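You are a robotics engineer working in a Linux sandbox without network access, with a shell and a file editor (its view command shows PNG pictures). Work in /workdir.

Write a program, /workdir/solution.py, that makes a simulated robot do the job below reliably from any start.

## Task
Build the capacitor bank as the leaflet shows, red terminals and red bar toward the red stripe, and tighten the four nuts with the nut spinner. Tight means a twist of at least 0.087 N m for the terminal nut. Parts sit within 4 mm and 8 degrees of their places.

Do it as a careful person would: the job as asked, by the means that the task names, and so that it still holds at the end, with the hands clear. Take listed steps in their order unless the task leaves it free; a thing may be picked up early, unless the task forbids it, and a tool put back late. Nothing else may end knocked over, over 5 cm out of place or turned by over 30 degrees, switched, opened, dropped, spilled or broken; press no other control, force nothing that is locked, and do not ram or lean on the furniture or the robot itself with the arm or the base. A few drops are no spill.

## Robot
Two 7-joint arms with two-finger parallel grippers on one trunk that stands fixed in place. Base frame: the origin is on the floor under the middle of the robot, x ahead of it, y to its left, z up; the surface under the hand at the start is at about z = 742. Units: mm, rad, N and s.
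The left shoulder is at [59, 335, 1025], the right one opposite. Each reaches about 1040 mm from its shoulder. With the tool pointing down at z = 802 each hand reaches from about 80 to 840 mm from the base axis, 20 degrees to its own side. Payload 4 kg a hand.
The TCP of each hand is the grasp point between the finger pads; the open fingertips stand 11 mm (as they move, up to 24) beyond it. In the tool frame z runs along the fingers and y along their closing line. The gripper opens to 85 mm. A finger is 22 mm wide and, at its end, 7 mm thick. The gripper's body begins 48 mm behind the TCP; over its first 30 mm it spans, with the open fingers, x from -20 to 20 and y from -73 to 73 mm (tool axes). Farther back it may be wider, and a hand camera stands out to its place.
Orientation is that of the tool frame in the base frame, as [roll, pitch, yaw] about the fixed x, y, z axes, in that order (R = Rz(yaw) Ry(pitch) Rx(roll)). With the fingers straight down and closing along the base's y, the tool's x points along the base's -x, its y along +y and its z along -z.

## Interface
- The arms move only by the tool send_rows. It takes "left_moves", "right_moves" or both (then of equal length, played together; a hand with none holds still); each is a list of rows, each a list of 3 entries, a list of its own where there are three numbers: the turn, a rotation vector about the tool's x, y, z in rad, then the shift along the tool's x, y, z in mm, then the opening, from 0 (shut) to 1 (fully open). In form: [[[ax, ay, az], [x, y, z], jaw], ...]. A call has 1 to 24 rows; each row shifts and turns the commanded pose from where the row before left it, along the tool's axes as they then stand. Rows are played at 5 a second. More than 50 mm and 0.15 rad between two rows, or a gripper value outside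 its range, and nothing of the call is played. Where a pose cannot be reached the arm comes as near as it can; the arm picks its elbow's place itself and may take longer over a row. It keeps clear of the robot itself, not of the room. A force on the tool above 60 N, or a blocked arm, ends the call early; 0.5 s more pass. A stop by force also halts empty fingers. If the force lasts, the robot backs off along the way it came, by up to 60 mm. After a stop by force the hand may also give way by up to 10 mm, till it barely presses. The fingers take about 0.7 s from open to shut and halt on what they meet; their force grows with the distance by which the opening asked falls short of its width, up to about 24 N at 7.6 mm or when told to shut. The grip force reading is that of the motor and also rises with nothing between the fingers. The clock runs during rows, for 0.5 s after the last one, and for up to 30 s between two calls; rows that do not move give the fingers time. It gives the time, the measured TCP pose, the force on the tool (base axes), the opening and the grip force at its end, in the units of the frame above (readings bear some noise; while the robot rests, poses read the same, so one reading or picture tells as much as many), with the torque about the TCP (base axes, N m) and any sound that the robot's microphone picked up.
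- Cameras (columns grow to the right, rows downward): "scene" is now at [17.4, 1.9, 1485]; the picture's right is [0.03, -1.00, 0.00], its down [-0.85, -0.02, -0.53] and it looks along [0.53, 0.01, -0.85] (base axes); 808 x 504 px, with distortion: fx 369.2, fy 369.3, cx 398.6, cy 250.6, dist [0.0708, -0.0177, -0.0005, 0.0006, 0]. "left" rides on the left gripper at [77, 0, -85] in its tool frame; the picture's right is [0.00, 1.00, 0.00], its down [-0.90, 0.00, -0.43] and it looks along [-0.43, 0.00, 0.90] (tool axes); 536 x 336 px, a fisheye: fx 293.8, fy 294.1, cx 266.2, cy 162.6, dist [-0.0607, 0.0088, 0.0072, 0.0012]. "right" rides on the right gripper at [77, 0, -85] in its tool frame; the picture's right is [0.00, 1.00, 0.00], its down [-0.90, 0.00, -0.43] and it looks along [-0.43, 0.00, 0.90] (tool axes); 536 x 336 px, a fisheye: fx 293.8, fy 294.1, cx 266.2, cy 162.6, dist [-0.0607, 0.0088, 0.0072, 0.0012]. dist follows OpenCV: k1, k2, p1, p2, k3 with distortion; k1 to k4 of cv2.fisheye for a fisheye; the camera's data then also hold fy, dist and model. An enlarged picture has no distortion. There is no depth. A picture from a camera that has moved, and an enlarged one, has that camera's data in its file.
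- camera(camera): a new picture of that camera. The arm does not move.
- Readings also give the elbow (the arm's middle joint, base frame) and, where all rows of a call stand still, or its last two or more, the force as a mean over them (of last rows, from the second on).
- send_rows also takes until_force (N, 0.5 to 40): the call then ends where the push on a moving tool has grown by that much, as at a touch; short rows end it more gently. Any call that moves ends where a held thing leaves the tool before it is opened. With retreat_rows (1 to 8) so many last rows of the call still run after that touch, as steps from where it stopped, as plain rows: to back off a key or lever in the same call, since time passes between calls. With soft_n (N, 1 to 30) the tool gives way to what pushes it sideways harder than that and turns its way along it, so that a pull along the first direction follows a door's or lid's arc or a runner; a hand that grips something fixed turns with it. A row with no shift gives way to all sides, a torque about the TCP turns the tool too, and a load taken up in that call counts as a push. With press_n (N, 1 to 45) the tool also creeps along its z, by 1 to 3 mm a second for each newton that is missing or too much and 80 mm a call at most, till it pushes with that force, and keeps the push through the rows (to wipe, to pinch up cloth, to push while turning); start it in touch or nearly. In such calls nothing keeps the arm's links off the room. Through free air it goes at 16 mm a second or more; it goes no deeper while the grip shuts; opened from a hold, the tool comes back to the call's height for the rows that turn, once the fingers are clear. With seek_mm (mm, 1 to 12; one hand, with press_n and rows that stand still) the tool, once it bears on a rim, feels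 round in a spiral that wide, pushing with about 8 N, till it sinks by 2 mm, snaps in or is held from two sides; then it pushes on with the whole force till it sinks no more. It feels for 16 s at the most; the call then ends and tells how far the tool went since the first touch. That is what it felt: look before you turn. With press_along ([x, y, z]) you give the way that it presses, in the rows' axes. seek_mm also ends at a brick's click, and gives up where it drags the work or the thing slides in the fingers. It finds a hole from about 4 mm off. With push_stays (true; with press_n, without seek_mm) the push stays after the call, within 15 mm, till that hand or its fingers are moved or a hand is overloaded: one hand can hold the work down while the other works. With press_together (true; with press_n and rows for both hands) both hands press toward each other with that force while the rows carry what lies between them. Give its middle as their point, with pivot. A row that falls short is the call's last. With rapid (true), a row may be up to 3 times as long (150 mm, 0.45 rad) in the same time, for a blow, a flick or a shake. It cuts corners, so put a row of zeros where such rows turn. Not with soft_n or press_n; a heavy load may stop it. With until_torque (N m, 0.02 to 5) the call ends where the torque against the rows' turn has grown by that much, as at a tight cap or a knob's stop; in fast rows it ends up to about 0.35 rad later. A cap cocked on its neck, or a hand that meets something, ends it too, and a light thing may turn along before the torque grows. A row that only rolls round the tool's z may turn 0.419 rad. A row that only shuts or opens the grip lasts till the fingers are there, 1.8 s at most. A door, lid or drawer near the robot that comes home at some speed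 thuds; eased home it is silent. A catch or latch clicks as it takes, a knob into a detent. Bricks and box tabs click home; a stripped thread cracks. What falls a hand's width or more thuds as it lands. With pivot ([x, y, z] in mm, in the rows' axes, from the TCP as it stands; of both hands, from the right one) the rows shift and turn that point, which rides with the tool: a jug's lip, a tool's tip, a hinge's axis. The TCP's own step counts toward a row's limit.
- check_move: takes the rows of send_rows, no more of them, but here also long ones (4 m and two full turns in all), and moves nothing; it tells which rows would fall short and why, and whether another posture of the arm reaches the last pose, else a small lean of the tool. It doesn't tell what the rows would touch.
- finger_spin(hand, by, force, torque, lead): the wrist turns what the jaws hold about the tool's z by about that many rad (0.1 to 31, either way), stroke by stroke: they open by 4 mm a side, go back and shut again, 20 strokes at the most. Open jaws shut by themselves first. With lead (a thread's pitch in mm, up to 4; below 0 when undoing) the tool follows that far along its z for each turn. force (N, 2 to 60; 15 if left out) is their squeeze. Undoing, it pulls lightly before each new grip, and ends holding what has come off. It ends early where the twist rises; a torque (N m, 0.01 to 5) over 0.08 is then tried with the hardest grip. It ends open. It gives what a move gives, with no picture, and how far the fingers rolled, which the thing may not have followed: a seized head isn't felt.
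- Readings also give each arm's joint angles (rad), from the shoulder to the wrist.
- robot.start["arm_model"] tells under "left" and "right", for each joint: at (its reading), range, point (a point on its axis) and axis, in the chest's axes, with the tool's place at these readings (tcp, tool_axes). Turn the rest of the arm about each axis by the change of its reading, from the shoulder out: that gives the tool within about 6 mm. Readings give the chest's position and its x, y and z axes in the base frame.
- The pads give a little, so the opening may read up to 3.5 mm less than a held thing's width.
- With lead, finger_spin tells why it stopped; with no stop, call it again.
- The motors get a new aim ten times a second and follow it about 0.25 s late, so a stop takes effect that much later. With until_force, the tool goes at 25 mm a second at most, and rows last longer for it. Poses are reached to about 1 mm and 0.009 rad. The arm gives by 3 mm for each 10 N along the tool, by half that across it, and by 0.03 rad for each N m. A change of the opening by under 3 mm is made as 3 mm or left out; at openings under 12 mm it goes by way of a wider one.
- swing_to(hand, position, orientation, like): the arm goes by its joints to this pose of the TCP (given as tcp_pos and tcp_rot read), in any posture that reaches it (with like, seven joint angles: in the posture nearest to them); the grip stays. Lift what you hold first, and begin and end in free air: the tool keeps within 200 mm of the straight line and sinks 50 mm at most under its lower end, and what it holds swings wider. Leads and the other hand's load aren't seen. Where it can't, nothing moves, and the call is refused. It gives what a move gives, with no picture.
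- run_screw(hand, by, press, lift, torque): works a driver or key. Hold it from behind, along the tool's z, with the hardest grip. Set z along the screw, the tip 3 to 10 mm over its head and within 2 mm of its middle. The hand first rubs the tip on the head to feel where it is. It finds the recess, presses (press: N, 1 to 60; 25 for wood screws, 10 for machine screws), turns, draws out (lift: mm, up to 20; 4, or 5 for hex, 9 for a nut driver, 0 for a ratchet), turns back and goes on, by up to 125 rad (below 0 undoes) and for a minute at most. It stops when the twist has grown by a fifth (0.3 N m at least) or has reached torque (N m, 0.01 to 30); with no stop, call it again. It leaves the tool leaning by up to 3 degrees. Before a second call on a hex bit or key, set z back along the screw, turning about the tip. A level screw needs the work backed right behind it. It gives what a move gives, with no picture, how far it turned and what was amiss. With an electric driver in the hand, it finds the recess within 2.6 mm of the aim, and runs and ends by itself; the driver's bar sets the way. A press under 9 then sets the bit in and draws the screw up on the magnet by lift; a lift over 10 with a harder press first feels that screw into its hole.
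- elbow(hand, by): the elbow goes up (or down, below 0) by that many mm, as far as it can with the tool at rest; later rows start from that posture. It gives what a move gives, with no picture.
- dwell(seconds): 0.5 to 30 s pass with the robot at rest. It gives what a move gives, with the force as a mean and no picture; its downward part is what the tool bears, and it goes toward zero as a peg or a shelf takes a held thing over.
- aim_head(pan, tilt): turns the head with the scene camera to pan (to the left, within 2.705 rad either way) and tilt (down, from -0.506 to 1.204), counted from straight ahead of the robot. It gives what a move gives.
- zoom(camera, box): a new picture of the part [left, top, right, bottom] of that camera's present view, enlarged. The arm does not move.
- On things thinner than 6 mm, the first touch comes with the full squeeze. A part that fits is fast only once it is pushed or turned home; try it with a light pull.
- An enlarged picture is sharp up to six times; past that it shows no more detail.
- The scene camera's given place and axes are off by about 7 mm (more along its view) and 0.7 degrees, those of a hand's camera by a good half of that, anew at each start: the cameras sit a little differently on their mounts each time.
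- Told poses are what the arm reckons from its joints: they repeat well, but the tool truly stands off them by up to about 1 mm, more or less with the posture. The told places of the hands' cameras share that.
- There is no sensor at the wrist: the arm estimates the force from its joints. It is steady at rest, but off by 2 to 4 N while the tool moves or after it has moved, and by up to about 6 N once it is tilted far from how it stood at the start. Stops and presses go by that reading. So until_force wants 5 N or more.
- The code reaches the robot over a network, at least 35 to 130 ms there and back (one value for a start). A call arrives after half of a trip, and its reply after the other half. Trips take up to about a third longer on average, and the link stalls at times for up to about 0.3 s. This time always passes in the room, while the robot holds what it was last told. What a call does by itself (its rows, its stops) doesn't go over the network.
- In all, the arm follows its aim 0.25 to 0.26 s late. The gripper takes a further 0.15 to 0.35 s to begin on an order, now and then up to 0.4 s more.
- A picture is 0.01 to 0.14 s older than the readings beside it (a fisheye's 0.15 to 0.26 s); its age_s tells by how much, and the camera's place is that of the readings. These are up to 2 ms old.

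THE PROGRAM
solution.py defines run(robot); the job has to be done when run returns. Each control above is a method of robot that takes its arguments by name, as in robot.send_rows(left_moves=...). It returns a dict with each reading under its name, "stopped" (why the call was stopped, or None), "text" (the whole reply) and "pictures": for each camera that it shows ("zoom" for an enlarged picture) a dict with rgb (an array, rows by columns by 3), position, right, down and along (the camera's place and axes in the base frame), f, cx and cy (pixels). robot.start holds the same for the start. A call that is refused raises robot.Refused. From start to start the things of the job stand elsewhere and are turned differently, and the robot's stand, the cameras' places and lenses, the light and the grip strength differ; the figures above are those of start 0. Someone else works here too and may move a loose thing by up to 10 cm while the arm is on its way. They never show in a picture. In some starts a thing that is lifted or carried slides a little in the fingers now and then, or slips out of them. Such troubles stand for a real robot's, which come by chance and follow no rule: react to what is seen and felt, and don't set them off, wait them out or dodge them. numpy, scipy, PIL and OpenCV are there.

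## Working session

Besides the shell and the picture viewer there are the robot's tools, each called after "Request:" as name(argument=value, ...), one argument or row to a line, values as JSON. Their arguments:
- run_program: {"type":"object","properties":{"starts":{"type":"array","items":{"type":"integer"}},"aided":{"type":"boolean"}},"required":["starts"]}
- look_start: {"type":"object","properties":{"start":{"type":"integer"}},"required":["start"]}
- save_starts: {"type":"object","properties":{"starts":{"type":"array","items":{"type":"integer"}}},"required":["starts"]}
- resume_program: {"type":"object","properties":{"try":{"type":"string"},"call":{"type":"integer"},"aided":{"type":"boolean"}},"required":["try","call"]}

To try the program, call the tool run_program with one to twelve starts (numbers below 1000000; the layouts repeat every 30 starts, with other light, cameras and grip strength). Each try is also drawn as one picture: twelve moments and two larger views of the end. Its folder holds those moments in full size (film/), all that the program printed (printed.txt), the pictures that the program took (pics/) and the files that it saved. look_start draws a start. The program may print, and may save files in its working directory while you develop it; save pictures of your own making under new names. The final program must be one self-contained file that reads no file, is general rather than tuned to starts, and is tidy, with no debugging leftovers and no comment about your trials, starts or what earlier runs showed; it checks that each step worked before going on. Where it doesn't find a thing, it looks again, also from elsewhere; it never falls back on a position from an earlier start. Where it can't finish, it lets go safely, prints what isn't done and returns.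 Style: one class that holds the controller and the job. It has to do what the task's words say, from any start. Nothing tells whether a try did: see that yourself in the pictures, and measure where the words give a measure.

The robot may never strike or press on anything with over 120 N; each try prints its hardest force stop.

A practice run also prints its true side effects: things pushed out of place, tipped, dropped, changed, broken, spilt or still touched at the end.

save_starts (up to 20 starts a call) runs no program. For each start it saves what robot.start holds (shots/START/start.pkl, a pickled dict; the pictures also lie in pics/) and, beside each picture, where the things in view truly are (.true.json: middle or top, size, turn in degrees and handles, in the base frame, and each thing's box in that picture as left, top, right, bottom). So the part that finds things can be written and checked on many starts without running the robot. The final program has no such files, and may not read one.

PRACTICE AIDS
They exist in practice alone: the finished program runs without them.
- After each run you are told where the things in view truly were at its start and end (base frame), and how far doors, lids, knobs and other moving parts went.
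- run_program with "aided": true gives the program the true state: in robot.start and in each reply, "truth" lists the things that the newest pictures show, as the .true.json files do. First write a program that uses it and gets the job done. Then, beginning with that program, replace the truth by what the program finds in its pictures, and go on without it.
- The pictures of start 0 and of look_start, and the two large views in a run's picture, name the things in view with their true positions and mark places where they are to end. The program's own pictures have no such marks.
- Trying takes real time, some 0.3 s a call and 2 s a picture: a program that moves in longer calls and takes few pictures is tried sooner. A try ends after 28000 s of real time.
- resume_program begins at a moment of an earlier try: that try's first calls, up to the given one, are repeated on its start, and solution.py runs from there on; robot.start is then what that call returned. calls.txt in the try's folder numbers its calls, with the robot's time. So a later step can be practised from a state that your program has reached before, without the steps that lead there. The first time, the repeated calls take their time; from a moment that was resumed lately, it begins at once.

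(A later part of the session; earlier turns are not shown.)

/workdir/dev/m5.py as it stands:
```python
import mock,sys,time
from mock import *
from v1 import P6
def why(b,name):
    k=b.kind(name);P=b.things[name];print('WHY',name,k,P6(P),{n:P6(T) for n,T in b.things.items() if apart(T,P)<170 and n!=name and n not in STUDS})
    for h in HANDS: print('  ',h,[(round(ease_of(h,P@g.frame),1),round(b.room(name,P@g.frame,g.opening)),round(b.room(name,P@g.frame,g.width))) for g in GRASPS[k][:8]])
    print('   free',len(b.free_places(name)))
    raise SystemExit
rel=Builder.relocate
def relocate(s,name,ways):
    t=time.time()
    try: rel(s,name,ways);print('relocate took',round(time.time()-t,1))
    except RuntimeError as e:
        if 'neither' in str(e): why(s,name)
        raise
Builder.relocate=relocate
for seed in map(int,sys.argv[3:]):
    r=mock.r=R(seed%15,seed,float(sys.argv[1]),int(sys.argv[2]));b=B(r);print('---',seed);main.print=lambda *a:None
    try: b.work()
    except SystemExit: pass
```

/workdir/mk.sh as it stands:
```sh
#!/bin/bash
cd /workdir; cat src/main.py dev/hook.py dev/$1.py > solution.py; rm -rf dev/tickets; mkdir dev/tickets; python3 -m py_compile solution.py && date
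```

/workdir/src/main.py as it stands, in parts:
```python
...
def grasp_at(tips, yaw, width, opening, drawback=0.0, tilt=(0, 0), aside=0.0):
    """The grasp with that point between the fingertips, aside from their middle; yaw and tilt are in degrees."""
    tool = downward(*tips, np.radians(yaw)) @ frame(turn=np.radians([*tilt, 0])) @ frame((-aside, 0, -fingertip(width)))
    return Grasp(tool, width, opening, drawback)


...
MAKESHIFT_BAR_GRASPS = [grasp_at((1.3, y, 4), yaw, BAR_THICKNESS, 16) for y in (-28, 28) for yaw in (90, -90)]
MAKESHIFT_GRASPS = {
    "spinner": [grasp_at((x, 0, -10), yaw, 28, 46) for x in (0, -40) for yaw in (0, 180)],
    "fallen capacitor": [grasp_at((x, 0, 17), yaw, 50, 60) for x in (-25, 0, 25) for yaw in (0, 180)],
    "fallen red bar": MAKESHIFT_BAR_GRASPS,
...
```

```bash
cd /workdir && sed -n 60,200p dev/hook.py; cat dev/x7.py; cat dev/mock.py
```

```text
    return r
Builder.candidates=candidates
def d(x):
    if isinstance(x,Way): return f'<{x.hand} {P6(x.grasp.frame)} -> {P6(x.goal)}>'
    if isinstance(x,list) and x and isinstance(x[0],Way): return f'{len(x)} ways'
    if isinstance(x,Grasp): return 'grasp'
    if callable(x): return x.__name__
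    return P6(x) if isinstance(x,np.ndarray) and x.shape==(4,4) else '%.2f'%x if isinstance(x,float) else '['+', '.join(map(d,x))+']' if isinstance(x,(tuple,list)) else str(x)
def trace(name):
    f=getattr(Builder,name)
    def g(self,*a,**k):
        r=f(self,*a,**k);who=sys._getframe(1).f_code.co_name
        if (name,who) in(('approach','stroke'),('plan','relocate')): return r
        h=a[0] if a and isinstance(a[0],str) and a[0] in HANDS else None;more=[]
        if name in('approach','grip'): more=['F',self.readings[h+'_force'],'w',self.readings[h+'_width']]
        if name=='check_hold' and self.held[h].name=='spinner': more=[place(r,SPINNER_TIP)]
        if name=='calibrate': more=[P6(self.correction[h]),self.level[h]]
        if name=='survey': more=[' '.join('%s(%d,%d|%d)'%(n,*P[:2,3],np.degrees(yaw_of(P))) for n,P in self.things.items() if n not in self.mounted),'\n        truth',tr()]
        if name=='plan': a=a[:1]
        log(f'[{SPY.n} t{SPY.t:.0f} r{real()-T0:.0f}] {name}',*[d(x) for x in a if not isinstance(x,dict)],'->',d(r),*more)
        return r
    setattr(Builder,name,g)
for _n in('survey','sight','examine','calibrate','plan','pick','approach','grip','check_hold','insert','confirm','put_down','relocate','take_spinner','give_spinner_back','hand_over','sees','clear_hands'):
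    if hasattr(Builder,_n): trace(_n)
def mark(b,tag=''):
    b.call('dwell',seconds=.5)
    s={k:v for k,v in b.__dict__.items() if k not in('robot','readings')};s['held']={h:tuple(x) for h,x in b.held.items()}
    if s.get('overview'): s['overview']=slim(s['overview'])
    pickle.dump(s,open(f'state{SPY.n}.pkl','wb'));log(f'=== MARK {tag} call {SPY.n} t {SPY.t} r {real()-T0:.0f}')
def begin(robot,resume=None):
    if robot.start['t']<1: return Builder(Spy(robot))
    run_,n=resume
    b=Builder.__new__(Builder);b.__dict__.update(pickle.load(open(glob.glob(f'/workdir/runs/{run_}*/state{n}.pkl')[0],'rb')))
    b.held={h:Hold(*x) for h,x in b.held.items()}
    if b.overview: b.overview=fat(b.overview)
    b.__dict__.setdefault('idle_twists',{h:[] for h in HANDS})
    b.robot=Spy(robot,n);b.readings=robot.start;return b
def snap(b,cam,tag,point=None,radius=60):
    v=b.look(cam,point,radius) if cam in HANDS else b.zoom('scene',point)
    cv2.imwrite(f's{SPY.n:04d}_{tag}.png',show(v));pickle.dump(slim(v),open(f's{SPY.n:04d}_{tag}.pkl','wb'));return v
def scenebox(b,P,w=70):
    u=project(b.overview,P);L=b.lens['scene'];c=(u-b.overview['centre'])/b.overview['f'];c=c*(1+.07*(c@c))*L['f']+[L['cx'],L['cy']]
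    return [c[0]-w,c[1]-w*.62,c[0]+w,c[1]+w*.62]
def st(b,h,tag,ref=np.eye(4)):
    r=b.readings;log(f'[{SPY.n} t{SPY.t:.0f}] {tag}',P6(inv(ref)@b.tool(h)),'F',r[h+'_force'],'T',r[h+'_wrist_torque'],'w',r[h+'_width'],'q',r[h+'_joint angles'])
def ticket():
    for i in range(99):
        try: os.close(os.open(f'/workdir/dev/tickets/{i}',os.O_CREAT|os.O_EXCL));return i
        except FileExistsError: pass
_stroke=Builder.stroke
def tnut(b,nut):
    c=[t for t in SPY.truth if t['name']=='terminal nut' and 'centre' in t and norm(np.array(t['centre'][:2])-b.things[nut][:2,3])<12]
    k=[t for t in SPY.truth if TN.get(t['name'])=='capacitor' and c and norm(np.array(t['centre'][:2])-c[0]['centre'][:2])<16]
    return '%d/%d'%(c[0]['centre'][2],(c[0]['yaw']-k[0]['yaw']+180)%360-180) if k else '-'
def stroke(self,hand,nut,start):
    notes=[];play=self.play;r=None;tip=self.tip(hand);before=tnut(self,nut)
    def spy(h,poses,**o):
        s=play(h,poses,**o);z=(place(self.tool(h),tip)-place(start,tip));z[2]=self.rim_height(h);who=[sys._getframe(k).f_code.co_name for k in(1,2)]
        if 'proves_tight' in who: notes.append('%.2f:%s'%(self.twist(h),tnut(self,nut)[4:]))
        elif who[0]=='free_socket': notes.append('P%.1f'%z[2] if o else 'up%.1f<%s>'%(z[2],tnut(self,nut)))
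        elif 'until_force' in o: notes.append('L(%.1f %.1f %.1f)'%(*z,))
        elif 'until_torque' in o: notes.append('T(%.1f %.1f %.1f)%s%.2f'%(*z,'@%.2f!'%self.turn_from(h,start) if s else '',self.twist(h)))
        elif o: notes.append('U<%s>'%tnut(self,nut)[4:])
        return s
    self.play=spy
    try: r=_stroke(self,hand,nut,start)
    finally:
        del self.play
        log(f'[{SPY.n} t{SPY.t:.0f} r{real()-T0:.0f}] stroke {nut}',before,*notes,'idle %.2f'%np.mean(self.idle_twists[hand]),tnut(self,nut),tr('plate'),r,'TIGHT'*(nut in self.tight))
    return r
Builder.stroke=stroke
_lengthen=Builder.lengthen
def lengthen(self,hand,by):
    _lengthen(self,hand,by)
    if by: log(f'   [{SPY.n}] lengthen {by:.1f} ->',self.tip(hand))
Builder.lengthen=lengthen
_attempt=Builder.attempt
def attempt(self,trials,step,*a):
    r=_attempt(self,trials,step,*a);mark(self,f'{step.__name__} {a} {r}');return r
Builder.attempt=attempt
def run(robot):
    try: begin(robot).work()
    except Exception as e: log(traceback.format_exc());print('EXC',repr(e))
# kinematic mock of the world: exercises the job's logic, with slips and falls, without pictures
import sys,traceback,collections
sys.path[:0]=['/workdir/src','/workdir/dev']
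import main,lay,warnings;warnings.simplefilter('ignore')
from main import *
KN={'capacitor clamp plate':'plate','brown stud capacitor':'capacitor','cream insulating barrier':'barrier','red bus bar':'red bar','blue bus bar':'blue bar','wooden peg holder':'holder','nut spinner':'spinner','capacitor bank leaflet':'leaflet'}
class Refused(Exception): pass
class O:
    def __init__(s,kind,pose): s.kind=kind;s.pose=pose;s.fallen=False;s.on=False;s.gap=None
    k=property(lambda s:'fallen '*s.fallen+s.kind)
class R:
    Refused=Refused
    def __init__(s,layout,seed,slip,shake=0):
        s.rng=np.random.default_rng(seed);s.slip=slip;s.o=[];s.log=collections.Counter();s.t=0
        for t in lay.things(layout):
            if t['name'] in KN:
                k=KN[t['name']];T=flat(*t['centre'][:2],742,np.radians(t['yaw']))
                if k=='leaflet': T=T@flat(0,-96,0)
                elif k=='spinner': T=T@flat(-19.5,0,0)
                elif shake and k!='holder' and k!='plate': T=T@flat(0,0,0,s.rng.uniform(-3.14,3.14))
                elif shake and k=='plate': T=T@flat(0,0,0,s.rng.uniform(-3.14,3.14))
                s.o.append(O(k,T@lying(k)))
        s.plate=s.one('plate').pose;s.home=s.one('spinner').pose.copy()
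        s.o+=[O('nut',s.one('holder').pose@flat(x,0,PEG_TOP,s.rng.uniform(0,6))) for x in PEGS]
        s.T={'left':downward(478,259,1083,np.pi),'right':downward(440,-135,1050,np.pi)};s.w={h:85. for h in HANDS};s.has={};s.n=0;s.tw=0;s.start=s.rd()
        L=dict(cx=266,cy=162,f=293,dist=[0],rgb=np.zeros((336,536,3)));s.start['pictures']=dict(left=L,right=L,scene=L)
    def one(s,k): return next(o for o in s.o if o.kind==k)
    def rd(s,stop=None):
        s.n+=1;r={'stopped':stop}
        if s.n>12000: raise SystemError('endless')
        for h in HANDS:
            r[h+'_tcp_pos']=s.T[h][:3,3]+s.rng.normal(size=3)*.05;r[h+'_tcp_rot']=Rotation.from_matrix(s.T[h][:3,:3]).as_euler('xyz');r[h+'_width']=s.w[h];r[h+'_wrist_torque']=[0,0,s.tw+s.rng.normal()*.07]
        return r
    def seats(s,o):
        P=s.plate
        return {'capacitor':[P@flat(x,0,5) for x in RINGS],'barrier':[P@flat(0,0,85)],'red bar':[P@flat(0,-11,90.3)],'blue bar':[P@flat(0,11,90.3)],'nut':[P@flat(*xy,100) for xy in STUDS.values()]}.get(o.kind,[])
    def seat(s,o): return next((S for S in s.seats(o) if apart(S,o.pose)<2.5 and not o.fallen),None)
    def nut_under(s,o):
        tip=place(o.pose,SPINNER_TIP);return next((n for n in s.o if n.kind=='nut' and n.on and norm(n.pose[:2,3]-tip[:2])<2.2 and tip[2]<848),None)
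    def depth(s,o):
        if o.kind=='spinner' and s.nut_under(o): return 835.2-place(o.pose,SPINNER_TIP)[2]
        if o.kind=='spinner' and norm(place(o.pose,SPINNER_TIP)[:2]-place(s.plate,(0,-16.2,0))[:2])<5: return 858.8-place(o.pose,SPINNER_TIP)[2]
        if o.kind=='spinner' and any(n.kind=='nut' and n.on and norm(n.pose[:2,3]-place(o.pose,SPINNER_TIP)[:2])<8 for n in s.o): return 840-place(o.pose,SPINNER_TIP)[2]
        S=s.seat(o)
        return S[2,3]-o.pose[2,3] if S is not None else 742-place(o.pose,solid_points(SOLIDS[o.k]))[:,2].min()+(0 if o.kind!='spinner' else -3)
    def land(s,o,dropped):
        S=s.seat(o)
        if S is not None and (o.pose[2,3]-S[2,3]<4 or s.rng.random()<.5 and o.kind!='nut'):
            o.pose=flat(*S[:3,3],yaw_of(o.pose));o.on=True;o.gap=6 if o.gap is None else o.gap;return
        if o.fallen and not dropped: o.fallen=abs(o.pose[2,2])>.95
        elif dropped and o.kind!='spinner': o.fallen=s.rng.random()<.4
        p=o.pose[:2,3].copy();yaw=yaw_of(o.pose)+(s.rng.normal()*.5 if dropped else 0);sc=10 if dropped else 0
        for i in range(400):
            q=p+s.rng.normal(size=2)*(sc+i*.5);T=flat(*q,742,yaw)@lying(o.kind)
            if min(clearance(place(T,solid_points(SOLIDS[o.k])),x.pose,SOLIDS[x.k]).min() for x in s.o if x is not o and all(x is not y[0] for y in s.has.values()))>1: break
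        if i and not dropped: s.log['put on something: '+o.kind]+=1
        o.pose=T
    def jaws(s,h,want):
        if h in s.has:
            if want>s.w[h]:
                o,rel=s.has.pop(h)
                if rel is not None and not any(x[0] is o for x in s.has.values()): s.land(o,False)
                s.w[h]=want
            return
        if want<s.w[h]-3 and want<1:
            for o in s.o:
                if o.on:
                    if o.kind=='nut' and norm((o.pose-s.T[h])[:2,3])<4 and s.T[h][2,3]<875: s.has[h]=o,None;s.w[h]=10.1;return
                    if o.kind=='capacitor' and apart(o.pose,s.T[h])<4 and s.T[h][2,3]<850: s.has[h]=o,None;s.w[h]=50;return
                    continue
                for g in GRASPS.get(o.k,[])+MAKESHIFT_GRASPS.get(o.k,[])+(DRIVING_GRASPS if o.kind=='spinner' else []):
                    d=inv(o.pose@g.frame)@s.T[h]
                    if norm(d[:3,3])<4 and (norm(turn_of(d))<.15 or o.kind=='spinner' and abs(norm(turn_of(d))-np.pi)<.15): s.has[h]=o,inv(s.T[h])@o.pose;s.w[h]=g.width;return
        s.w[h]=want
    def put(s,h,T):
        old=s.T[h];s.T[h]=T;spin=wrap(yaw_of(old)-yaw_of(T))
        if h in s.has:
            o,rel=s.has[h]
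            if rel is not None: o.pose=T@rel
            elif o.kind=='capacitor': s.turn_cap(o,-spin)
            n=o.kind=='spinner' and s.nut_under(o)
            if n and place(o.pose,SPINNER_TIP)[2]<838 and spin>0:
                n.gap-=spin/2/np.pi;s.tw=max(0,-n.gap*2*np.pi*.25);n.pose[2,3]=835+max(n.gap,0)
                if s.tw>.1: s.turn_cap(min((c for c in s.o if c.kind=='capacitor'),key=lambda c:apart(c.pose,n.pose)),-.004)
            elif not n or spin<-.1: s.tw=0
    def turn_cap(s,c,a):
        D=c.pose@flat(0,0,0,a)@inv(c.pose)
        for o in s.o:
            if o.on and o.kind=='nut' and apart(o.pose,c.pose)<15: o.pose=D@o.pose
        c.pose=D@c.pose
    def check(s,h):
        T=s.T[h];who=' '.join(f.name for f in traceback.extract_stack() if f.filename.endswith('main.py') and f.name not in('work','attempt','call','play','follow','move'))
        if posture(h,T)[0]>734 or posture(h,T)[0]<240: s.log[f'span {who}']+=1
        P=place(T,solid_points(gripper_solids(s.w[h])))
        if P[:,2].min()<742: s.log['table '+who]+=1
        mine=s.has.get(h,[None])[0]
        for o in s.o:
            if o is not mine and 'hand_over' not in who and norm(o.pose[:2,3]-T[:2,3])<330 and clearance(P,o.pose,SOLIDS[o.k]).min()<-1: s.log[f'hit {o.k}: {who}']+=1
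        g=other_hand(h)
        if clearance(P,s.T[g],gripper_solids(s.w[g])).min()<3: s.log['other hand '+who]+=1
    def slips(s,h):
        if h in s.has and s.has[h][1] is not None and len(s.has)==1 and s.rng.random()<s.slip*(.15 if s.has[h][0].kind=='spinner' else 1):
            o,_=s.has.pop(h);s.land(o,True);s.w[h]=0;s.log['slip']+=1;return f'stopped in row 1 ({h} hand): the held thing left the tool'
    def send_rows(s,left_moves=None,right_moves=None,**opt):
        h,rows=('left',left_moves) if left_moves else('right',right_moves);assert 1<=len(rows)<=24
        stop=None;s.t+=.6+.2*len(rows)*(2 if opt else 1);C=s.T[h].copy()
        for i,(a,t,j) in enumerate(rows):
            assert norm(t)<=50 and 0<=j<=1 and(norm(a)<=.15 or norm(a[:2])<.02 and norm(t)<2 and norm(a)<.419),(a,t)
            s.jaws(h,j*85);C=C@frame(t,a);s.put(h,C)
            o,rel=s.has.get(h,(None,None))
            if rel is not None and len(s.has)==1:
                d=s.depth(o)
                if 'press_n' in opt and abs(d)<20 or 'until_force' in opt and d>0:
                    C=lifted(C,d);s.put(h,C)
                    if 'until_force' in opt: stop='touch';break
            if 'until_torque' in opt and s.tw>.15: stop='torque';break
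            if i%3==0 or i==len(rows)-1: s.check(h)
            if not opt and norm(t)>2 and i==len(rows)//2:
                stop=s.slips(h)
                if stop: break
        return s.rd(stop)
    def swing_to(s,hand,position,orientation,like):
        assert np.isfinite(like).all()
        s.t+=3;s.put(hand,frame(position,Rotation.from_euler('xyz',orientation).as_rotvec()));s.check(hand);return s.rd(s.slips(hand))
    def dwell(s,seconds): s.t+=seconds+.2;return s.rd()
    def aim_head(s,**a): s.t+=1;return s.rd()
CAM=frame((17,2,1485),Rotation.from_matrix(np.array([[0,-1,0],[-.85,0,-.53],[.53,0,-.85]]).T).as_rotvec())
class B(Builder):
    def zoom(s,camera,box):
        s.robot.log['pictures']+=1
        return dict(camera=CAM,f=369,centre=(400,250),maps={'mat':np.ones((504,808),np.float32)})
def search(view,kind,low,high,height,count=1,cell=2.):
    f=[(.9,frame((*r.rng.normal(size=2)*1.5,0))@o.pose) for o in r.o if o.k==kind and (o.pose[:2,3]>low).all() and (o.pose[:2,3]<high).all() and abs(o.pose[2,3]-lying(kind)[2,3]-height)<(7 if kind!='nut' else 3)]
    return (f+[(.1,flat(*low,height))]*count)[:count]
def locate(views,kind,guess,spread,wide,axes,blockers=()):
    cands=[o.pose for o in r.o if o.k==kind] if kind!='stud' else [c.pose@flat(0,y,96) for c in r.o if c.kind=='capacitor' and c.on for y in ROWS]
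    sym={'nut':6,'stud':360,'barrier':2,'holder':2}.get(kind,1)
    for P in cands:
        if norm((P-guess)[:3,3])<max(6,3*max(wide[:3])):
            if kind=='spinner': return (P if abs(guess[2,2])<.9 or wide[3] else flat(*P[:3,3],yaw_of(P))@frame(turn=(0,.038,0))),.95
            P=min((P@flat(0,0,0,2*np.pi*i/sym) for i in range(sym)),key=lambda Q:norm(turn_of(inv(guess)@Q)))
            if norm(turn_of(inv(guess)@P))<.6: return P.copy(),.95
    return guess,.3
main.search=search;main.locate=locate;main.fit=lambda v,k,g,*a,**kw:(g,.9,np.eye(4))
if __name__=='__main__':
    slip=float(sys.argv[1]);shake=int(sys.argv[2])
    for seed in map(int,sys.argv[3:]):
        r=R(seed%15,seed,slip,shake);b=B(r);print('---',seed)
        main.print=lambda *a:None if 'slipped' in str(a) or 'is built' in str(a) else print(*a)
        try: b.work()
        except Exception as e: print('EXC',repr(e),[(f.name,f.lineno) for f in traceback.extract_tb(e.__traceback__)][2:])
        print('calls',r.n,'t',round(r.t),'on',sum(o.on for o in r.o),'gaps',[round(float(o.gap),2) for o in r.o if o.kind=='nut' and o.gap is not None],'spinner %.0f'%apart(r.one('spinner').pose,r.home),'caps',[round(np.degrees(yaw_of(inv(r.plate)@o.pose))) for o in r.o if o.kind=='capacitor'],dict(r.log))
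```

```bash
cd /workdir && sed -i 's/o.fallen=abs(o.pose\[2,2\])>.95/o.fallen=bool(abs(o.pose[2,2])>.95)/' dev/mock.py && cd dev && (timeout 500 python3 -u m5.py 0.05 1 5 2>&1 | tail -20)
```

```text
--- 5
WHY nut 3 nut (609.8 21.9 742.0 | 0.0 0.0 -111.5) {'holder': '(634.0 16.0 742.0 | 0.0 0.0 -94.0)', 'leaflet': '(760.9 28.3 742.0 | -27.0 0.0 -90.0)'}
   left [(1, -1, -1), (1, -1, -1), (1, -1, -1), (1, -1, -1), (np.float64(-0.1), -1, -1), (1, -1, -1), (1, -1, -1), (1, -1, -1)]
   right [(1, -1, -1), (1, -1, -1), (1, -1, -1), (1, -1, -1), (1, -1, -1), (np.float64(-0.2), -1, -1), (1, -1, -1), (1, -1, -1)]
   free 64
```

```bash
cd /workdir && python3 - <<'E'
s=open('src/main.py').read()
s=s.replace('''MAKESHIFT_GRASPS = {
''','''MAKESHIFT_GRASPS = {
    "nut": [grasp_at((0, 0, 1.1), yaw, 10.5, 17, aside=8) for yaw in range(0, 360, 10)],
''')
open('src/main.py','w').write(s)
E
cd dev && (timeout 500 python3 -u mock.py 0.05 1 5 4 2>&1 | tail -20) ; cd .. && ./mk.sh x7
```

```text
--- 5
Trouble: neither hand can get at the spinner
Trouble: neither hand can get at the spinner
Trouble: neither hand can get at the spinner
Trouble: neither hand can get at the spinner
Trouble: neither hand can get at the spinner
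Trouble: neither hand can get at the spinner
Trouble: neither hand can get at the spinner
Not done: tightening nut 2; tightening nut 3; tightening nut 4; laying the spinner back; straightening the capacitor 1; straightening the capacitor 2
calls 704 t 1414 on 9 gaps [-0.23, 2.51, 6.0, 6.0] spinner 342 caps [-4, 3] {'pictures': 143, 'slip': 7}
--- 4
Trouble: neither hand can get at the spinner
Trouble: neither hand can get at the spinner
Trouble: neither hand can get at the spinner
Trouble: neither hand can get at the spinner
Trouble: neither hand can get at the spinner
Trouble: neither hand can get at the spinner
Trouble: neither hand can get at the spinner
Not done: tightening nut 2; tightening nut 3; tightening nut 4; laying the spinner back; straightening the capacitor 1; straightening the capacitor 2
calls 772 t 1522 on 9 gaps [-0.23, -0.27, 6.0, 6.0] spinner 511 caps [-4, -5] {'pictures': 150, 'slip': 4, 'hit capacitor: clear_hands': 1}
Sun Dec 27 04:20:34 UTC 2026
```

Request:
run_program(
  starts=[180,181,182,183,184,185,186,187,188,189,190,191],
  aided=true,
)

```text
start 180: the program ran to its end; ended at 1791 s after 1039 calls; force stops 0; side effects: none; picture: runs/024_start180/film.png
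truly, at the start (base frame, mm): capacitor clamp plate middle [458.0, 44.0, 756.0], turned -27.0 degrees; brown stud capacitor middle [624.0, 276.0, 790.0], turned 128.0 degrees; brown stud capacitor middle [430.0, -85.0, 790.0], turned 20.0 degrees; cream insulating barrier middle [557.0, -91.0, 753.0], turned -140.0 degrees; red bus bar middle [663.0, 118.0, 755.0], turned 105.0 degrees; blue bus bar middle [368.0, 234.0, 755.0], turned -158.0 degrees; nut spinner middle [492.0, -218.0, 757.0], turned 10.0 degrees; wooden peg holder middle [579.0, 70.0, 752.0], turned -90.0 degrees; yellow test lead middle [445.0, -373.0, 744.0]; green test lead middle [335.0, -373.0, 744.0]
truly, at the end (base frame, mm): capacitor clamp plate middle [456.0, 44.0, 756.0], turned -26.0 degrees; brown stud capacitor middle [484.0, 31.0, 795.0], turned -22.0 degrees; brown stud capacitor middle [428.0, 58.0, 795.0], turned -23.0 degrees; cream insulating barrier middle [455.0, 45.0, 838.0], turned -25.0 degrees; red bus bar middle [452.0, 34.0, 846.0], turned -26.0 degrees; blue bus bar middle [460.0, 54.0, 846.0], turned 154.0 degrees; terminal nut middle [488.0, 41.0, 837.0], turned -39.0 degrees; terminal nut middle [480.0, 21.0, 837.0], turned -30.0 degrees; green banana plug middle [357.0, -522.0, 748.0], turned -90.0 degrees; yellow banana plug middle [422.0, -522.0, 748.0], turned -91.0 degrees; green banana plug middle [312.0, -522.0, 748.0], turned -91.0 degrees; yellow banana plug middle [467.0, -522.0, 748.0], turned -90.0 degrees; green test lead middle [335.0, -373.0, 744.0]
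[143] Trouble: the barrier is not where it was
[1039] The bank is built and its four nuts are tight.

start 181: the program ran to its end; ended at 1733 s after 1226 calls; force stops 0; side effects: none; picture: runs/024_start181/film.png
truly, at the start (base frame, mm): capacitor clamp plate middle [405.0, 76.0, 756.0], turned -100.0 degrees; brown stud capacitor middle [432.0, 218.0, 790.0], turned 10.0 degrees; brown stud capacitor middle [265.0, 259.0, 790.0], turned 57.0 degrees; cream insulating barrier middle [484.0, 314.0, 753.0], turned -86.0 degrees; red bus bar middle [277.0, 156.0, 755.0], turned 65.0 degrees; blue bus bar middle [324.0, -80.0, 755.0], turned 133.0 degrees; terminal nut middle [551.0, 65.0, 760.0], turned -84.0 degrees; terminal nut middle [556.0, 24.0, 760.0], turned -84.0 degrees; terminal nut middle [560.0, -18.0, 760.0], turned -84.0 degrees; terminal nut middle [565.0, -60.0, 760.0], turned -84.0 degrees; wooden peg holder middle [558.0, 3.0, 752.0], turned -84.0 degrees; nut spinner middle [495.0, -202.0, 757.0], turned -7.0 degrees; capacitor bank leaflet middle [744.0, 24.0, 874.0], turned -86.0 degrees; yellow test lead middle [395.0, -373.0, 744.0]
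truly, at the end (base frame, mm): capacitor clamp plate middle [405.0, 76.0, 756.0], turned -100.0 degrees; brown stud capacitor middle [399.0, 44.0, 795.0], turned -105.0 degrees; brown stud capacitor middle [411.0, 106.0, 795.0], turned -103.0 degrees; cream insulating barrier middle [405.0, 75.0, 838.0], turned -101.0 degrees; red bus bar middle [395.0, 78.0, 846.0], turned -101.0 degrees; blue bus bar middle [416.0, 73.0, 846.0], turned 79.0 degrees; terminal nut middle [400.0, 109.0, 842.0], turned -11.0 degrees; terminal nut middle [410.0, 42.0, 842.0], turned -11.0 degrees; terminal nut middle [667.0, -206.0, 747.0], turned -68.0 degrees; terminal nut middle [388.0, 47.0, 842.0], turned -10.0 degrees; yellow banana plug middle [372.0, -522.0, 748.0], turned -90.0 degrees; yellow banana plug middle [418.0, -522.0, 748.0], turned -90.0 degrees; green banana plug middle [308.0, -522.0, 748.0], turned -90.0 degrees; yellow test lead middle [395.0, -373.0, 744.0]; green banana plug middle [262.0, -522.0, 748.0], turned -90.0 degrees
[365] Trouble: the nut 3 has slipped out of the left hand
[526] Trouble: the fingers did not get hold of the nut 4
[588] Trouble: the fingers did not get hold of the nut 4
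[699] Trouble: the fingers did not get hold of the nut 4
[812] Trouble: the fingers did not get hold of the nut 4
[929] Trouble: the fingers did not get hold of the nut 4
[991] Trouble: the fingers did not get hold of the nut 4
[1104] Trouble: the fingers did not get hold of the nut 4
[1220] Trouble: the fingers did not get hold of the nut 4
[1226] Not done: starting nut 4; straightening the capacitor 1; straightening the capacitor 2; tightening nut 1; tightening nut 2; tightening nut 3; tighteni

start 182: the program ran to its end; ended at 1926 s after 1122 calls; force stops 0; side effects: none; picture: runs/024_start182/film.png
truly, at the start (base frame, mm): capacitor clamp plate middle [399.0, 156.0, 756.0], turned 94.0 degrees; brown stud capacitor middle [575.0, 232.0, 790.0], turned 165.0 degrees; brown stud capacitor middle [361.0, 316.0, 790.0], turned -159.0 degrees; cream insulating barrier middle [275.0, 126.0, 753.0], turned 67.0 degrees; red bus bar middle [418.0, -23.0, 755.0], turned 11.0 degrees; blue bus bar middle [490.0, -67.0, 755.0], turned 96.0 degrees; terminal nut middle [527.0, 106.0, 760.0], turned -95.0 degrees; terminal nut middle [524.0, 64.0, 760.0], turned -95.0 degrees; terminal nut middle [520.0, 22.0, 760.0], turned -95.0 degrees; nut spinner middle [334.0, -73.0, 757.0], turned 0.0 degrees; wooden peg holder middle [525.0, 85.0, 752.0], turned -95.0 degrees
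truly, at the end (base frame, mm): capacitor clamp plate middle [401.0, 154.0, 756.0], turned 95.0 degrees; brown stud capacitor middle [398.0, 185.0, 795.0], turned 97.0 degrees; brown stud capacitor middle [403.0, 123.0, 795.0], turned 98.0 degrees; cream insulating barrier middle [400.0, 153.0, 838.0], turned 95.0 degrees; red bus bar middle [411.0, 156.0, 846.0], turned 96.0 degrees; blue bus bar middle [389.0, 152.0, 846.0], turned -86.0 degrees; terminal nut middle [387.0, 183.0, 837.0], turned -74.0 degrees; terminal nut middle [409.0, 186.0, 837.0], turned -68.0 degrees; terminal nut middle [392.0, 122.0, 837.0], turned -65.0 degrees; yellow banana plug middle [372.0, -522.0, 748.0], turned -91.0 degrees; yellow banana plug middle [417.0, -522.0, 748.0], turned -90.0 degrees; green banana plug middle [307.0, -522.0, 748.0], turned -90.0 degrees; yellow test lead middle [395.0, -373.0, 744.0]; green banana plug middle [262.0, -522.0, 748.0], turned -91.0 degrees
[1122] The bank is built and its four nuts are tight.

start 183: the program ran to its end; ended at 2158 s after 1402 calls; force stops 2, the hardest at 60 N; side effects: none; picture: runs/024_start183/film.png
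truly, at the start (base frame, mm): capacitor clamp plate middle [543.0, 170.0, 756.0], turned 159.0 degrees; brown stud capacitor middle [338.0, -100.0, 790.0], turned -147.0 degrees; brown stud capacitor middle [366.0, 200.0, 790.0], turned -5.0 degrees; cream insulating barrier middle [578.0, -191.0, 753.0], turned 168.0 degrees; red bus bar middle [436.0, -162.0, 755.0], turned 81.0 degrees; blue bus bar middle [336.0, -18.0, 755.0], turned -165.0 degrees; terminal nut middle [452.0, 45.0, 760.0], turned -75.0 degrees; terminal nut middle [463.0, 5.0, 760.0], turned -75.0 degrees; terminal nut middle [474.0, -36.0, 760.0], turned -75.0 degrees; terminal nut middle [485.0, -76.0, 760.0], turned -75.0 degrees; wooden peg holder middle [468.0, -15.0, 752.0], turned -75.0 degrees; nut spinner middle [389.0, -275.0, 757.0], turned 4.0 degrees; capacitor bank leaflet middle [794.0, 10.0, 874.0], turned -95.0 degrees
truly, at the end (base frame, mm): capacitor clamp plate middle [542.0, 171.0, 756.0], turned 161.0 degrees; brown stud capacitor middle [510.0, 191.0, 819.0], turned 160.0 degrees; brown stud capacitor middle [568.0, 169.0, 819.0], turned 160.0 degrees; cream insulating barrier middle [540.0, 179.0, 862.0], turned 159.0 degrees; red bus bar middle [543.0, 191.0, 870.0], turned 159.0 degrees; blue bus bar middle [535.0, 170.0, 870.0], turned -22.0 degrees; terminal nut middle [571.0, 179.0, 861.0], turned -59.0 degrees; terminal nut middle [507.0, 181.0, 861.0], turned -44.0 degrees; terminal nut middle [514.0, 201.0, 861.0], turned 13.0 degrees; terminal nut middle [564.0, 159.0, 866.0], turned 71.0 degrees; green test lead middle [335.0, -473.0, 744.0]; yellow test lead middle [445.0, -473.0, 744.0]; nut spinner middle [524.0, 413.0, 749.0], turned -158.0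 degrees
[892] Trouble: the left hand did not arrive (out of reach)
[927] Trouble: the nut 4 is not seen on its stud
[972] Trouble: the spinner did not change hands
[1020] Trouble: the spinner did not change hands
[1028] Trouble: the spinner has slipped out of the left hand
[1207] Trouble: the left hand did not arrive (stopped in row 3 (left hand): the force on the tool passed its limit at 60 N (the readings are from after the stop); the
[1302] Trouble: neither hand can get at the nut 4
[1397] Trouble: the left hand did not arrive (stopped in row 3 (left hand): the force on the tool passed its limit at 60 N (the readings are from after the stop); the
[1402] Not done: tightening nut 4; laying the spinner back; straightening the capacitor 1; straightening the capacitor 2

start 184: the program ran to its end; ended at 1948 s after 1071 calls; force stops 0; side effects: none; picture: runs/024_start184/film.png
truly, at the start (base frame, mm): capacitor clamp plate middle [446.0, 252.0, 756.0], turned -111.0 degrees; brown stud capacitor middle [325.0, 103.0, 790.0], turned -77.0 degrees; brown stud capacitor middle [352.0, -97.0, 790.0], turned 126.0 degrees; cream insulating barrier middle [447.0, -158.0, 753.0], turned 90.0 degrees; red bus bar middle [578.0, -65.0, 755.0], turned 123.0 degrees; blue bus bar middle [260.0, -126.0, 755.0], turned 91.0 degrees; terminal nut middle [485.0, 47.0, 760.0], turned -91.0 degrees; terminal nut middle [485.0, 5.0, 760.0], turned -91.0 degrees; terminal nut middle [484.0, -37.0, 760.0], turned -91.0 degrees; terminal nut middle [483.0, -79.0, 760.0], turned -91.0 degrees; nut spinner middle [421.0, -260.0, 757.0], turned -5.0 degrees; wooden peg holder middle [484.0, -16.0, 752.0], turned -91.0 degrees; capacitor bank leaflet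 middle [759.0, 32.0, 874.0], turned -89.0 degrees; tested charger middle [632.0, -450.0, 786.0], turned -90.0 degrees; yellow test lead middle [395.0, -423.0, 744.0]; green test lead middle [285.0, -423.0, 744.0]
truly, at the end (base frame, mm): capacitor clamp plate middle [449.0, 251.0, 756.0], turned -109.0 degrees; brown stud capacitor middle [459.0, 280.0, 795.0], turned -109.0 degrees; brown stud capacitor middle [439.0, 222.0, 795.0], turned -113.0 degrees; cream insulating barrier middle [449.0, 252.0, 838.0], turned 70.0 degrees; red bus bar middle [438.0, 254.0, 846.0], turned -110.0 degrees; blue bus bar middle [459.0, 246.0, 846.0], turned 71.0 degrees; terminal nut middle [449.0, 284.0, 837.0], turned -95.0 degrees; terminal nut middle [449.0, 218.0, 839.0], turned -108.0 degrees; terminal nut middle [428.0, 226.0, 837.0], turned -27.0 degrees; terminal nut middle [469.0, 276.0, 837.0], turned 6.0 degrees; yellow test lead middle [395.0, -423.0, 744.0]; yellow banana plug middle [372.0, -572.0, 748.0], turned -90.0 degrees; yellow banana plug middle [418.0, -572.0, 748.0], turned -90.0 degrees; green banana plug middle [308.0, -572.0, 748.0], turned -90.0 degrees; green test lead middle [285.0, -423.0, 744.0]
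[1071] The bank is built and its four nuts are tight.

start 185: the program ran to its end; ended at 1920 s after 1087 calls; force stops 0; side effects: none; picture: runs/024_start185/film.png
truly, at the start (base frame, mm): capacitor clamp plate middle [401.0, -86.0, 756.0], turned -76.0 degrees; brown stud capacitor middle [557.0, 9.0, 790.0], turned -108.0 degrees; brown stud capacitor middle [516.0, -113.0, 790.0], turned -12.0 degrees; cream insulating barrier middle [595.0, -201.0, 753.0], turned -14.0 degrees; red bus bar middle [529.0, 118.0, 755.0], turned 172.0 degrees; blue bus bar middle [379.0, -341.0, 755.0], turned 112.0 degrees; terminal nut middle [633.0, -5.0, 760.0], turned -94.0 degrees; terminal nut middle [630.0, -46.0, 760.0], turned -94.0 degrees; nut spinner middle [564.0, -356.0, 757.0], turned 9.0 degrees; wooden peg holder middle [634.0, 16.0, 752.0], turned -94.0 degrees; capacitor bank leaflet middle [857.0, 28.0, 874.0], turned -90.0 degrees; yellow test lead middle [495.0, -523.0, 744.0]
truly, at the end (base frame, mm): capacitor clamp plate middle [403.0, -89.0, 756.0], turned -74.0 degrees; brown stud capacitor middle [411.0, -120.0, 795.0], turned -73.0 degrees; brown stud capacitor middle [394.0, -60.0, 795.0], turned -72.0 degrees; cream insulating barrier middle [403.0, -90.0, 838.0], turned -74.0 degrees; red bus bar middle [392.0, -92.0, 846.0], turned -74.0 degrees; blue bus bar middle [413.0, -86.0, 846.0], turned 106.0 degrees; terminal nut middle [422.0, -116.0, 837.0], turned -72.0 degrees; terminal nut middle [401.0, -123.0, 837.0], turned -57.0 degrees; terminal nut middle [405.0, -57.0, 837.0], turned -45.0 degrees; green test lead middle [385.0, -523.0, 744.0]
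[226] Trouble: the blue bar is not where it was
[1087] The bank is built and its four nuts are tight.

start 186: the program ran to its end; ended at 1977 s after 1127 calls; force stops 0; side effects: none; picture: runs/024_start186/film.png
truly, at the start (base frame, mm): capacitor clamp plate middle [400.0, 38.0, 756.0], turned -178.0 degrees; brown stud capacitor middle [272.0, -121.0, 790.0], turned -65.0 degrees; brown stud capacitor middle [264.0, 2.0, 790.0], turned -46.0 degrees; cream insulating barrier middle [468.0, -121.0, 753.0], turned 84.0 degrees; red bus bar middle [309.0, -190.0, 755.0], turned 161.0 degrees; blue bus bar middle [403.0, -165.0, 755.0], turned -77.0 degrees; terminal nut middle [564.0, 52.0, 760.0], turned -102.0 degrees; terminal nut middle [555.0, 11.0, 760.0], turned -102.0 degrees; terminal nut middle [547.0, -30.0, 760.0], turned -102.0 degrees; terminal nut middle [538.0, -71.0, 760.0], turned -102.0 degrees; nut spinner middle [344.0, -274.0, 757.0], turned 11.0 degrees; wooden peg holder middle [551.0, -10.0, 752.0], turned -102.0 degrees; capacitor bank leaflet middle [740.0, -5.0, 874.0], turned -100.0 degrees; yellow test lead middle [395.0, -473.0, 744.0]; tested charger middle [632.0, -500.0, 786.0], turned -90.0 degrees; green test lead middle [285.0, -473.0, 744.0]
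truly, at the end (base frame, mm): capacitor clamp plate middle [395.0, 38.0, 756.0], turned -170.0 degrees; brown stud capacitor middle [364.0, 33.0, 795.0], turned -167.0 degrees; brown stud capacitor middle [425.0, 42.0, 795.0], turned -169.0 degrees; cream insulating barrier middle [396.0, 38.0, 838.0], turned 9.0 degrees; red bus bar middle [392.0, 48.0, 846.0], turned -171.0 degrees; blue bus bar middle [397.0, 26.0, 846.0], turned 9.0 degrees; terminal nut middle [423.0, 53.0, 837.0], turned -72.0 degrees; terminal nut middle [367.0, 22.0, 837.0], turned -48.0 degrees; terminal nut middle [362.0, 44.0, 837.0], turned -57.0 degrees; terminal nut middle [427.0, 31.0, 837.0], turned -43.0 degrees; yellow test lead middle [395.0, -473.0, 744.0]; green test lead middle [285.0, -473.0, 744.0]
[914] Trouble: the nut 4 is not seen on its stud
[1127] The bank is built and its four nuts are tight.

start 187: the program ran to its end; ended at 1240 s after 655 calls; force stops 0; side effects: none; picture: runs/024_start187/film.png
truly, at the start (base frame, mm): capacitor clamp plate middle [369.0, 132.0, 756.0], turned -5.0 degrees; brown stud capacitor middle [429.0, -34.0, 790.0], turned 99.0 degrees; brown stud capacitor middle [560.0, 133.0, 790.0], turned -15.0 degrees; cream insulating barrier middle [553.0, -172.0, 753.0], turned -51.0 degrees; red bus bar middle [407.0, -160.0, 755.0], turned -65.0 degrees; blue bus bar middle [334.0, -137.0, 755.0], turned 76.0 degrees; nut spinner middle [516.0, -293.0, 757.0], turned -2.0 degrees; wooden peg holder middle [606.0, -16.0, 752.0], turned -64.0 degrees; capacitor bank leaflet middle [797.0, -76.0, 874.0], turned -86.0 degrees
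truly, at the end (base frame, mm): capacitor clamp plate middle [369.0, 132.0, 756.0], turned -5.0 degrees; brown stud capacitor middle [338.0, 135.0, 795.0], turned -2.0 degrees; brown stud capacitor middle [399.0, 129.0, 795.0], turned -2.0 degrees; cream insulating barrier middle [369.0, 131.0, 838.0], turned -6.0 degrees; red bus bar middle [368.0, 121.0, 846.0], turned -5.0 degrees; blue bus bar middle [369.0, 143.0, 846.0], turned 174.0 degrees; terminal nut middle [338.0, 146.0, 842.0], turned 31.0 degrees; terminal nut middle [399.0, 118.0, 843.0], turned 31.0 degrees; terminal nut middle [399.0, 140.0, 842.0], turned 30.0 degrees; terminal nut middle [337.0, 124.0, 842.0], turned 100.0 degrees; green test lead middle [335.0, -473.0, 744.0]; yellow test lead middle [445.0, -473.0, 744.0]
[388] Trouble: the nut 3 has slipped out of the left hand
[523] Trouble: the spinner has slipped out of the right hand
[542] Trouble: the spinner is not where it was
[560] Trouble: the spinner is not where it was
[578] Trouble: the spinner is not where it was
[596] Trouble: the spinner is not where it was
[614] Trouble: the spinner is not where it was
[632] Trouble: the spinner is not where it was
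[650] Trouble: the spinner is not where it was
[655] Not done: tightening nut 1; tightening nut 2; tightening nut 3; tightening nut 4; laying the spinner back; straightening the capacitor 1; straightenin

start 188: the program ran to its end; ended at 1982 s after 1154 calls; force stops 0; side effects: none; picture: runs/024_start188/film.png
truly, at the start (base frame, mm): capacitor clamp plate middle [314.0, -8.0, 756.0], turned 23.0 degrees; brown stud capacitor middle [312.0, 232.0, 790.0], turned -40.0 degrees; brown stud capacitor middle [453.0, 26.0, 790.0], turned 89.0 degrees; cream insulating barrier middle [467.0, -140.0, 753.0], turned -104.0 degrees; red bus bar middle [435.0, 180.0, 755.0], turned 145.0 degrees; blue bus bar middle [587.0, -49.0, 755.0], turned 125.0 degrees; terminal nut middle [525.0, 181.0, 760.0], turned -52.0 degrees; nut spinner middle [427.0, -228.0, 756.0], turned -3.0 degrees; wooden peg holder middle [563.0, 131.0, 752.0], turned -52.0 degrees; capacitor bank leaflet middle [763.0, -25.0, 874.0], turned -90.0 degrees; yellow test lead middle [395.0, -373.0, 744.0]
truly, at the end (base frame, mm): capacitor clamp plate middle [317.0, -9.0, 756.0], turned 24.0 degrees; brown stud capacitor middle [283.0, -22.0, 819.0], turned 22.0 degrees; brown stud capacitor middle [341.0, 0.0, 819.0], turned 24.0 degrees; cream insulating barrier middle [311.0, -12.0, 862.0], turned -159.0 degrees; red bus bar middle [316.0, -22.0, 870.0], turned 22.0 degrees; blue bus bar middle [308.0, -1.0, 870.0], turned -159.0 degrees; terminal nut middle [287.0, -33.0, 861.0], turned -64.0 degrees; terminal nut middle [336.0, 10.0, 861.0], turned -77.0 degrees; terminal nut middle [345.0, -10.0, 861.0], turned -39.0 degrees; terminal nut middle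 [279.0, -12.0, 861.0], turned -52.0 degrees; yellow banana plug middle [372.0, -522.0, 748.0], turned -91.0 degrees; yellow banana plug middle [417.0, -522.0, 748.0], turned -90.0 degrees; green banana plug middle [307.0, -522.0, 748.0], turned -90.0 degrees; yellow test lead middle [395.0, -373.0, 744.0]; green banana plug middle [262.0, -522.0, 748.0], turned -91.0 degrees
[74] Trouble: the capacitor 1 is not where it was
[1110] Trouble: the plate or the nut 1 or the nut 4 is not seen in its place
[1149] Trouble: the plate or the nut 1 or the nut 4 is not seen in its place
[1154] Not done: straightening the capacitor 1; straightening the capacitor 2

start 189: the program ran to its end; ended at 2514 s after 1351 calls; force stops 0; side effects: none; picture: runs/024_start189/film.png
truly, at the start (base frame, mm): capacitor clamp plate middle [454.0, -51.0, 756.0], turned -92.0 degrees; brown stud capacitor middle [550.0, 109.0, 790.0], turned -114.0 degrees; brown stud capacitor middle [545.0, 210.0, 790.0], turned 54.0 degrees; cream insulating barrier middle [538.0, -216.0, 753.0], turned 121.0 degrees; red bus bar middle [445.0, -208.0, 755.0], turned -123.0 degrees; blue bus bar middle [346.0, -120.0, 755.0], turned -4.0 degrees; terminal nut middle [593.0, 40.0, 760.0], turned -86.0 degrees; terminal nut middle [596.0, -2.0, 760.0], turned -86.0 degrees; terminal nut middle [600.0, -44.0, 760.0], turned -86.0 degrees; terminal nut middle [603.0, -85.0, 760.0], turned -86.0 degrees; nut spinner middle [422.0, -323.0, 756.0], turned -4.0 degrees; wooden peg holder middle [598.0, -23.0, 752.0], turned -86.0 degrees; capacitor bank leaflet middle [808.0, -116.0, 874.0], turned -88.0 degrees; yellow test lead middle [445.0, -473.0, 744.0]; tested charger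 middle [682.0, -500.0, 786.0], turned -90.0 degrees; green test lead middle [335.0, -473.0, 744.0]
truly, at the end (base frame, mm): capacitor clamp plate middle [424.0, -95.0, 756.0], turned 66.0 degrees; brown stud capacitor middle [415.0, -118.0, 819.0], turned 65.0 degrees; brown stud capacitor middle [444.0, -64.0, 819.0], turned 60.0 degrees; cream insulating barrier middle [430.0, -91.0, 862.0], turned -117.0 degrees; red bus bar middle [440.0, -96.0, 870.0], turned 61.0 degrees; blue bus bar middle [420.0, -86.0, 870.0], turned -119.0 degrees; terminal nut middle [425.0, -123.0, 861.0], turned 126.0 degrees; terminal nut middle [435.0, -59.0, 861.0], turned 93.0 degrees; terminal nut middle [454.0, -70.0, 861.0], turned 63.0 degrees; terminal nut middle [405.0, -114.0, 866.0], turned 159.0 degrees; green test lead middle [335.0, -473.0, 744.0]; yellow test lead middle [445.0, -473.0, 744.0]
[1051] Trouble: the nut 4 is not seen on its stud
[1193] Trouble: the fingers met something on their way to the nut 4
[1220] Trouble: the fingers met something on their way to the nut 4
[1246] Trouble: the fingers did not get hold of the nut 4
[1273] Trouble: the fingers met something on their way to the nut 4
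[1298] Trouble: the fingers met something on their way to the nut 4
[1322] Trouble: the fingers met something on their way to the nut 4
[1346] Trouble: the fingers met something on their way to the nut 4
[1351] Not done: tightening nut 4; laying the spinner back; straightening the capacitor 1; straightening the capacitor 2

start 190: the program ran to its end; ended at 1739 s after 1041 calls; force stops 0; side effects: none; picture: runs/024_start190/film.png
truly, at the start (base frame, mm): capacitor clamp plate middle [439.0, -58.0, 756.0], turned 91.0 degrees; brown stud capacitor middle [508.0, 130.0, 790.0], turned 25.0 degrees; brown stud capacitor middle [341.0, -89.0, 790.0], turned -98.0 degrees; cream insulating barrier middle [618.0, -70.0, 753.0], turned -99.0 degrees; red bus bar middle [366.0, 221.0, 755.0], turned -98.0 degrees; blue bus bar middle [613.0, 74.0, 755.0], turned 122.0 degrees; terminal nut middle [550.0, 59.0, 760.0], turned -91.0 degrees; terminal nut middle [549.0, 17.0, 760.0], turned -91.0 degrees; terminal nut middle [549.0, -25.0, 760.0], turned -91.0 degrees; terminal nut middle [548.0, -67.0, 760.0], turned -91.0 degrees; nut spinner middle [501.0, -252.0, 757.0], turned 16.0 degrees; yellow test lead middle [445.0, -423.0, 744.0]; wooden peg holder middle [549.0, -4.0, 752.0], turned -91.0 degrees; capacitor bank leaflet middle [793.0, 95.0, 874.0], turned -97.0 degrees; green test lead middle [335.0, -423.0, 744.0]; tested charger middle [682.0, -450.0, 786.0], turned -90.0 degrees
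truly, at the end (base frame, mm): capacitor clamp plate middle [439.0, -59.0, 756.0], turned 95.0 degrees; brown stud capacitor middle [437.0, -28.0, 795.0], turned 98.0 degrees; brown stud capacitor middle [442.0, -89.0, 795.0], turned 99.0 degrees; cream insulating barrier middle [439.0, -60.0, 838.0], turned -85.0 degrees; red bus bar middle [450.0, -57.0, 846.0], turned 95.0 degrees; blue bus bar middle [428.0, -62.0, 846.0], turned -86.0 degrees; terminal nut middle [426.0, -30.0, 837.0], turned -55.0 degrees; terminal nut middle [448.0, -27.0, 837.0], turned -9.0 degrees; terminal nut middle [431.0, -91.0, 837.0], turned -53.0 degrees; green test lead middle [335.0, -423.0, 744.0]; green banana plug middle [358.0, -572.0, 748.0], turned -90.0 degrees; yellow test lead middle [445.0, -423.0, 744.0]; yellow banana plug middle [422.0, -572.0, 748.0], turned -90.0 degrees; green banana plug middle [312.0, -572.0, 748.0], turned -90.0 degrees
[1041] The bank is built and its four nuts are tight.

start 191: the program ran to its end; ended at 1851 s after 1091 calls; force stops 0; side effects: none; picture: runs/024_start191/film.png
truly, at the start (base frame, mm): capacitor clamp plate middle [476.0, -17.0, 756.0], turned -94.0 degrees; brown stud capacitor middle [480.0, 173.0, 790.0], turned 164.0 degrees; brown stud capacitor middle [650.0, 72.0, 790.0], turned 152.0 degrees; cream insulating barrier middle [363.0, -222.0, 753.0], turned -13.0 degrees; red bus bar middle [693.0, -32.0, 755.0], turned 83.0 degrees; blue bus bar middle [358.0, -41.0, 755.0], turned -92.0 degrees; terminal nut middle [577.0, 13.0, 760.0], turned -90.0 degrees; terminal nut middle [577.0, -29.0, 760.0], turned -90.0 degrees; terminal nut middle [577.0, -71.0, 760.0], turned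 -90.0 degrees; terminal nut middle [577.0, -113.0, 760.0], turned -90.0 degrees; nut spinner middle [555.0, -195.0, 757.0], turned 17.0 degrees; wooden peg holder middle [577.0, -50.0, 752.0], turned -90.0 degrees; capacitor bank leaflet middle [828.0, -115.0, 874.0], turned -88.0 degrees; yellow test lead middle [445.0, -473.0, 744.0]; tested charger middle [682.0, -500.0, 786.0], turned -90.0 degrees; green test lead middle [335.0, -473.0, 744.0]
truly, at the end (base frame, mm): capacitor clamp plate middle [478.0, -16.0, 756.0], turned -91.0 degrees; brown stud capacitor middle [478.0, 16.0, 795.0], turned -91.0 degrees; brown stud capacitor middle [477.0, -46.0, 795.0], turned -91.0 degrees; cream insulating barrier middle [477.0, -14.0, 838.0], turned 89.0 degrees; red bus bar middle [467.0, -16.0, 846.0], turned -92.0 degrees; blue bus bar middle [489.0, -16.0, 846.0], turned 88.0 degrees; terminal nut middle [467.0, 16.0, 837.0], turned -57.0 degrees; terminal nut middle [488.0, -46.0, 837.0], turned -81.0 degrees; terminal nut middle [466.0, -46.0, 837.0], turned -43.0 degrees; terminal nut middle [489.0, 15.0, 837.0], turned -34.0 degrees; green test lead middle [335.0, -473.0, 744.0]; yellow test lead middle [445.0, -473.0, 744.0]
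[200] Trouble: the fingers did not get hold of the red bar
[1091] The bank is built and its four nuts are tight.
```

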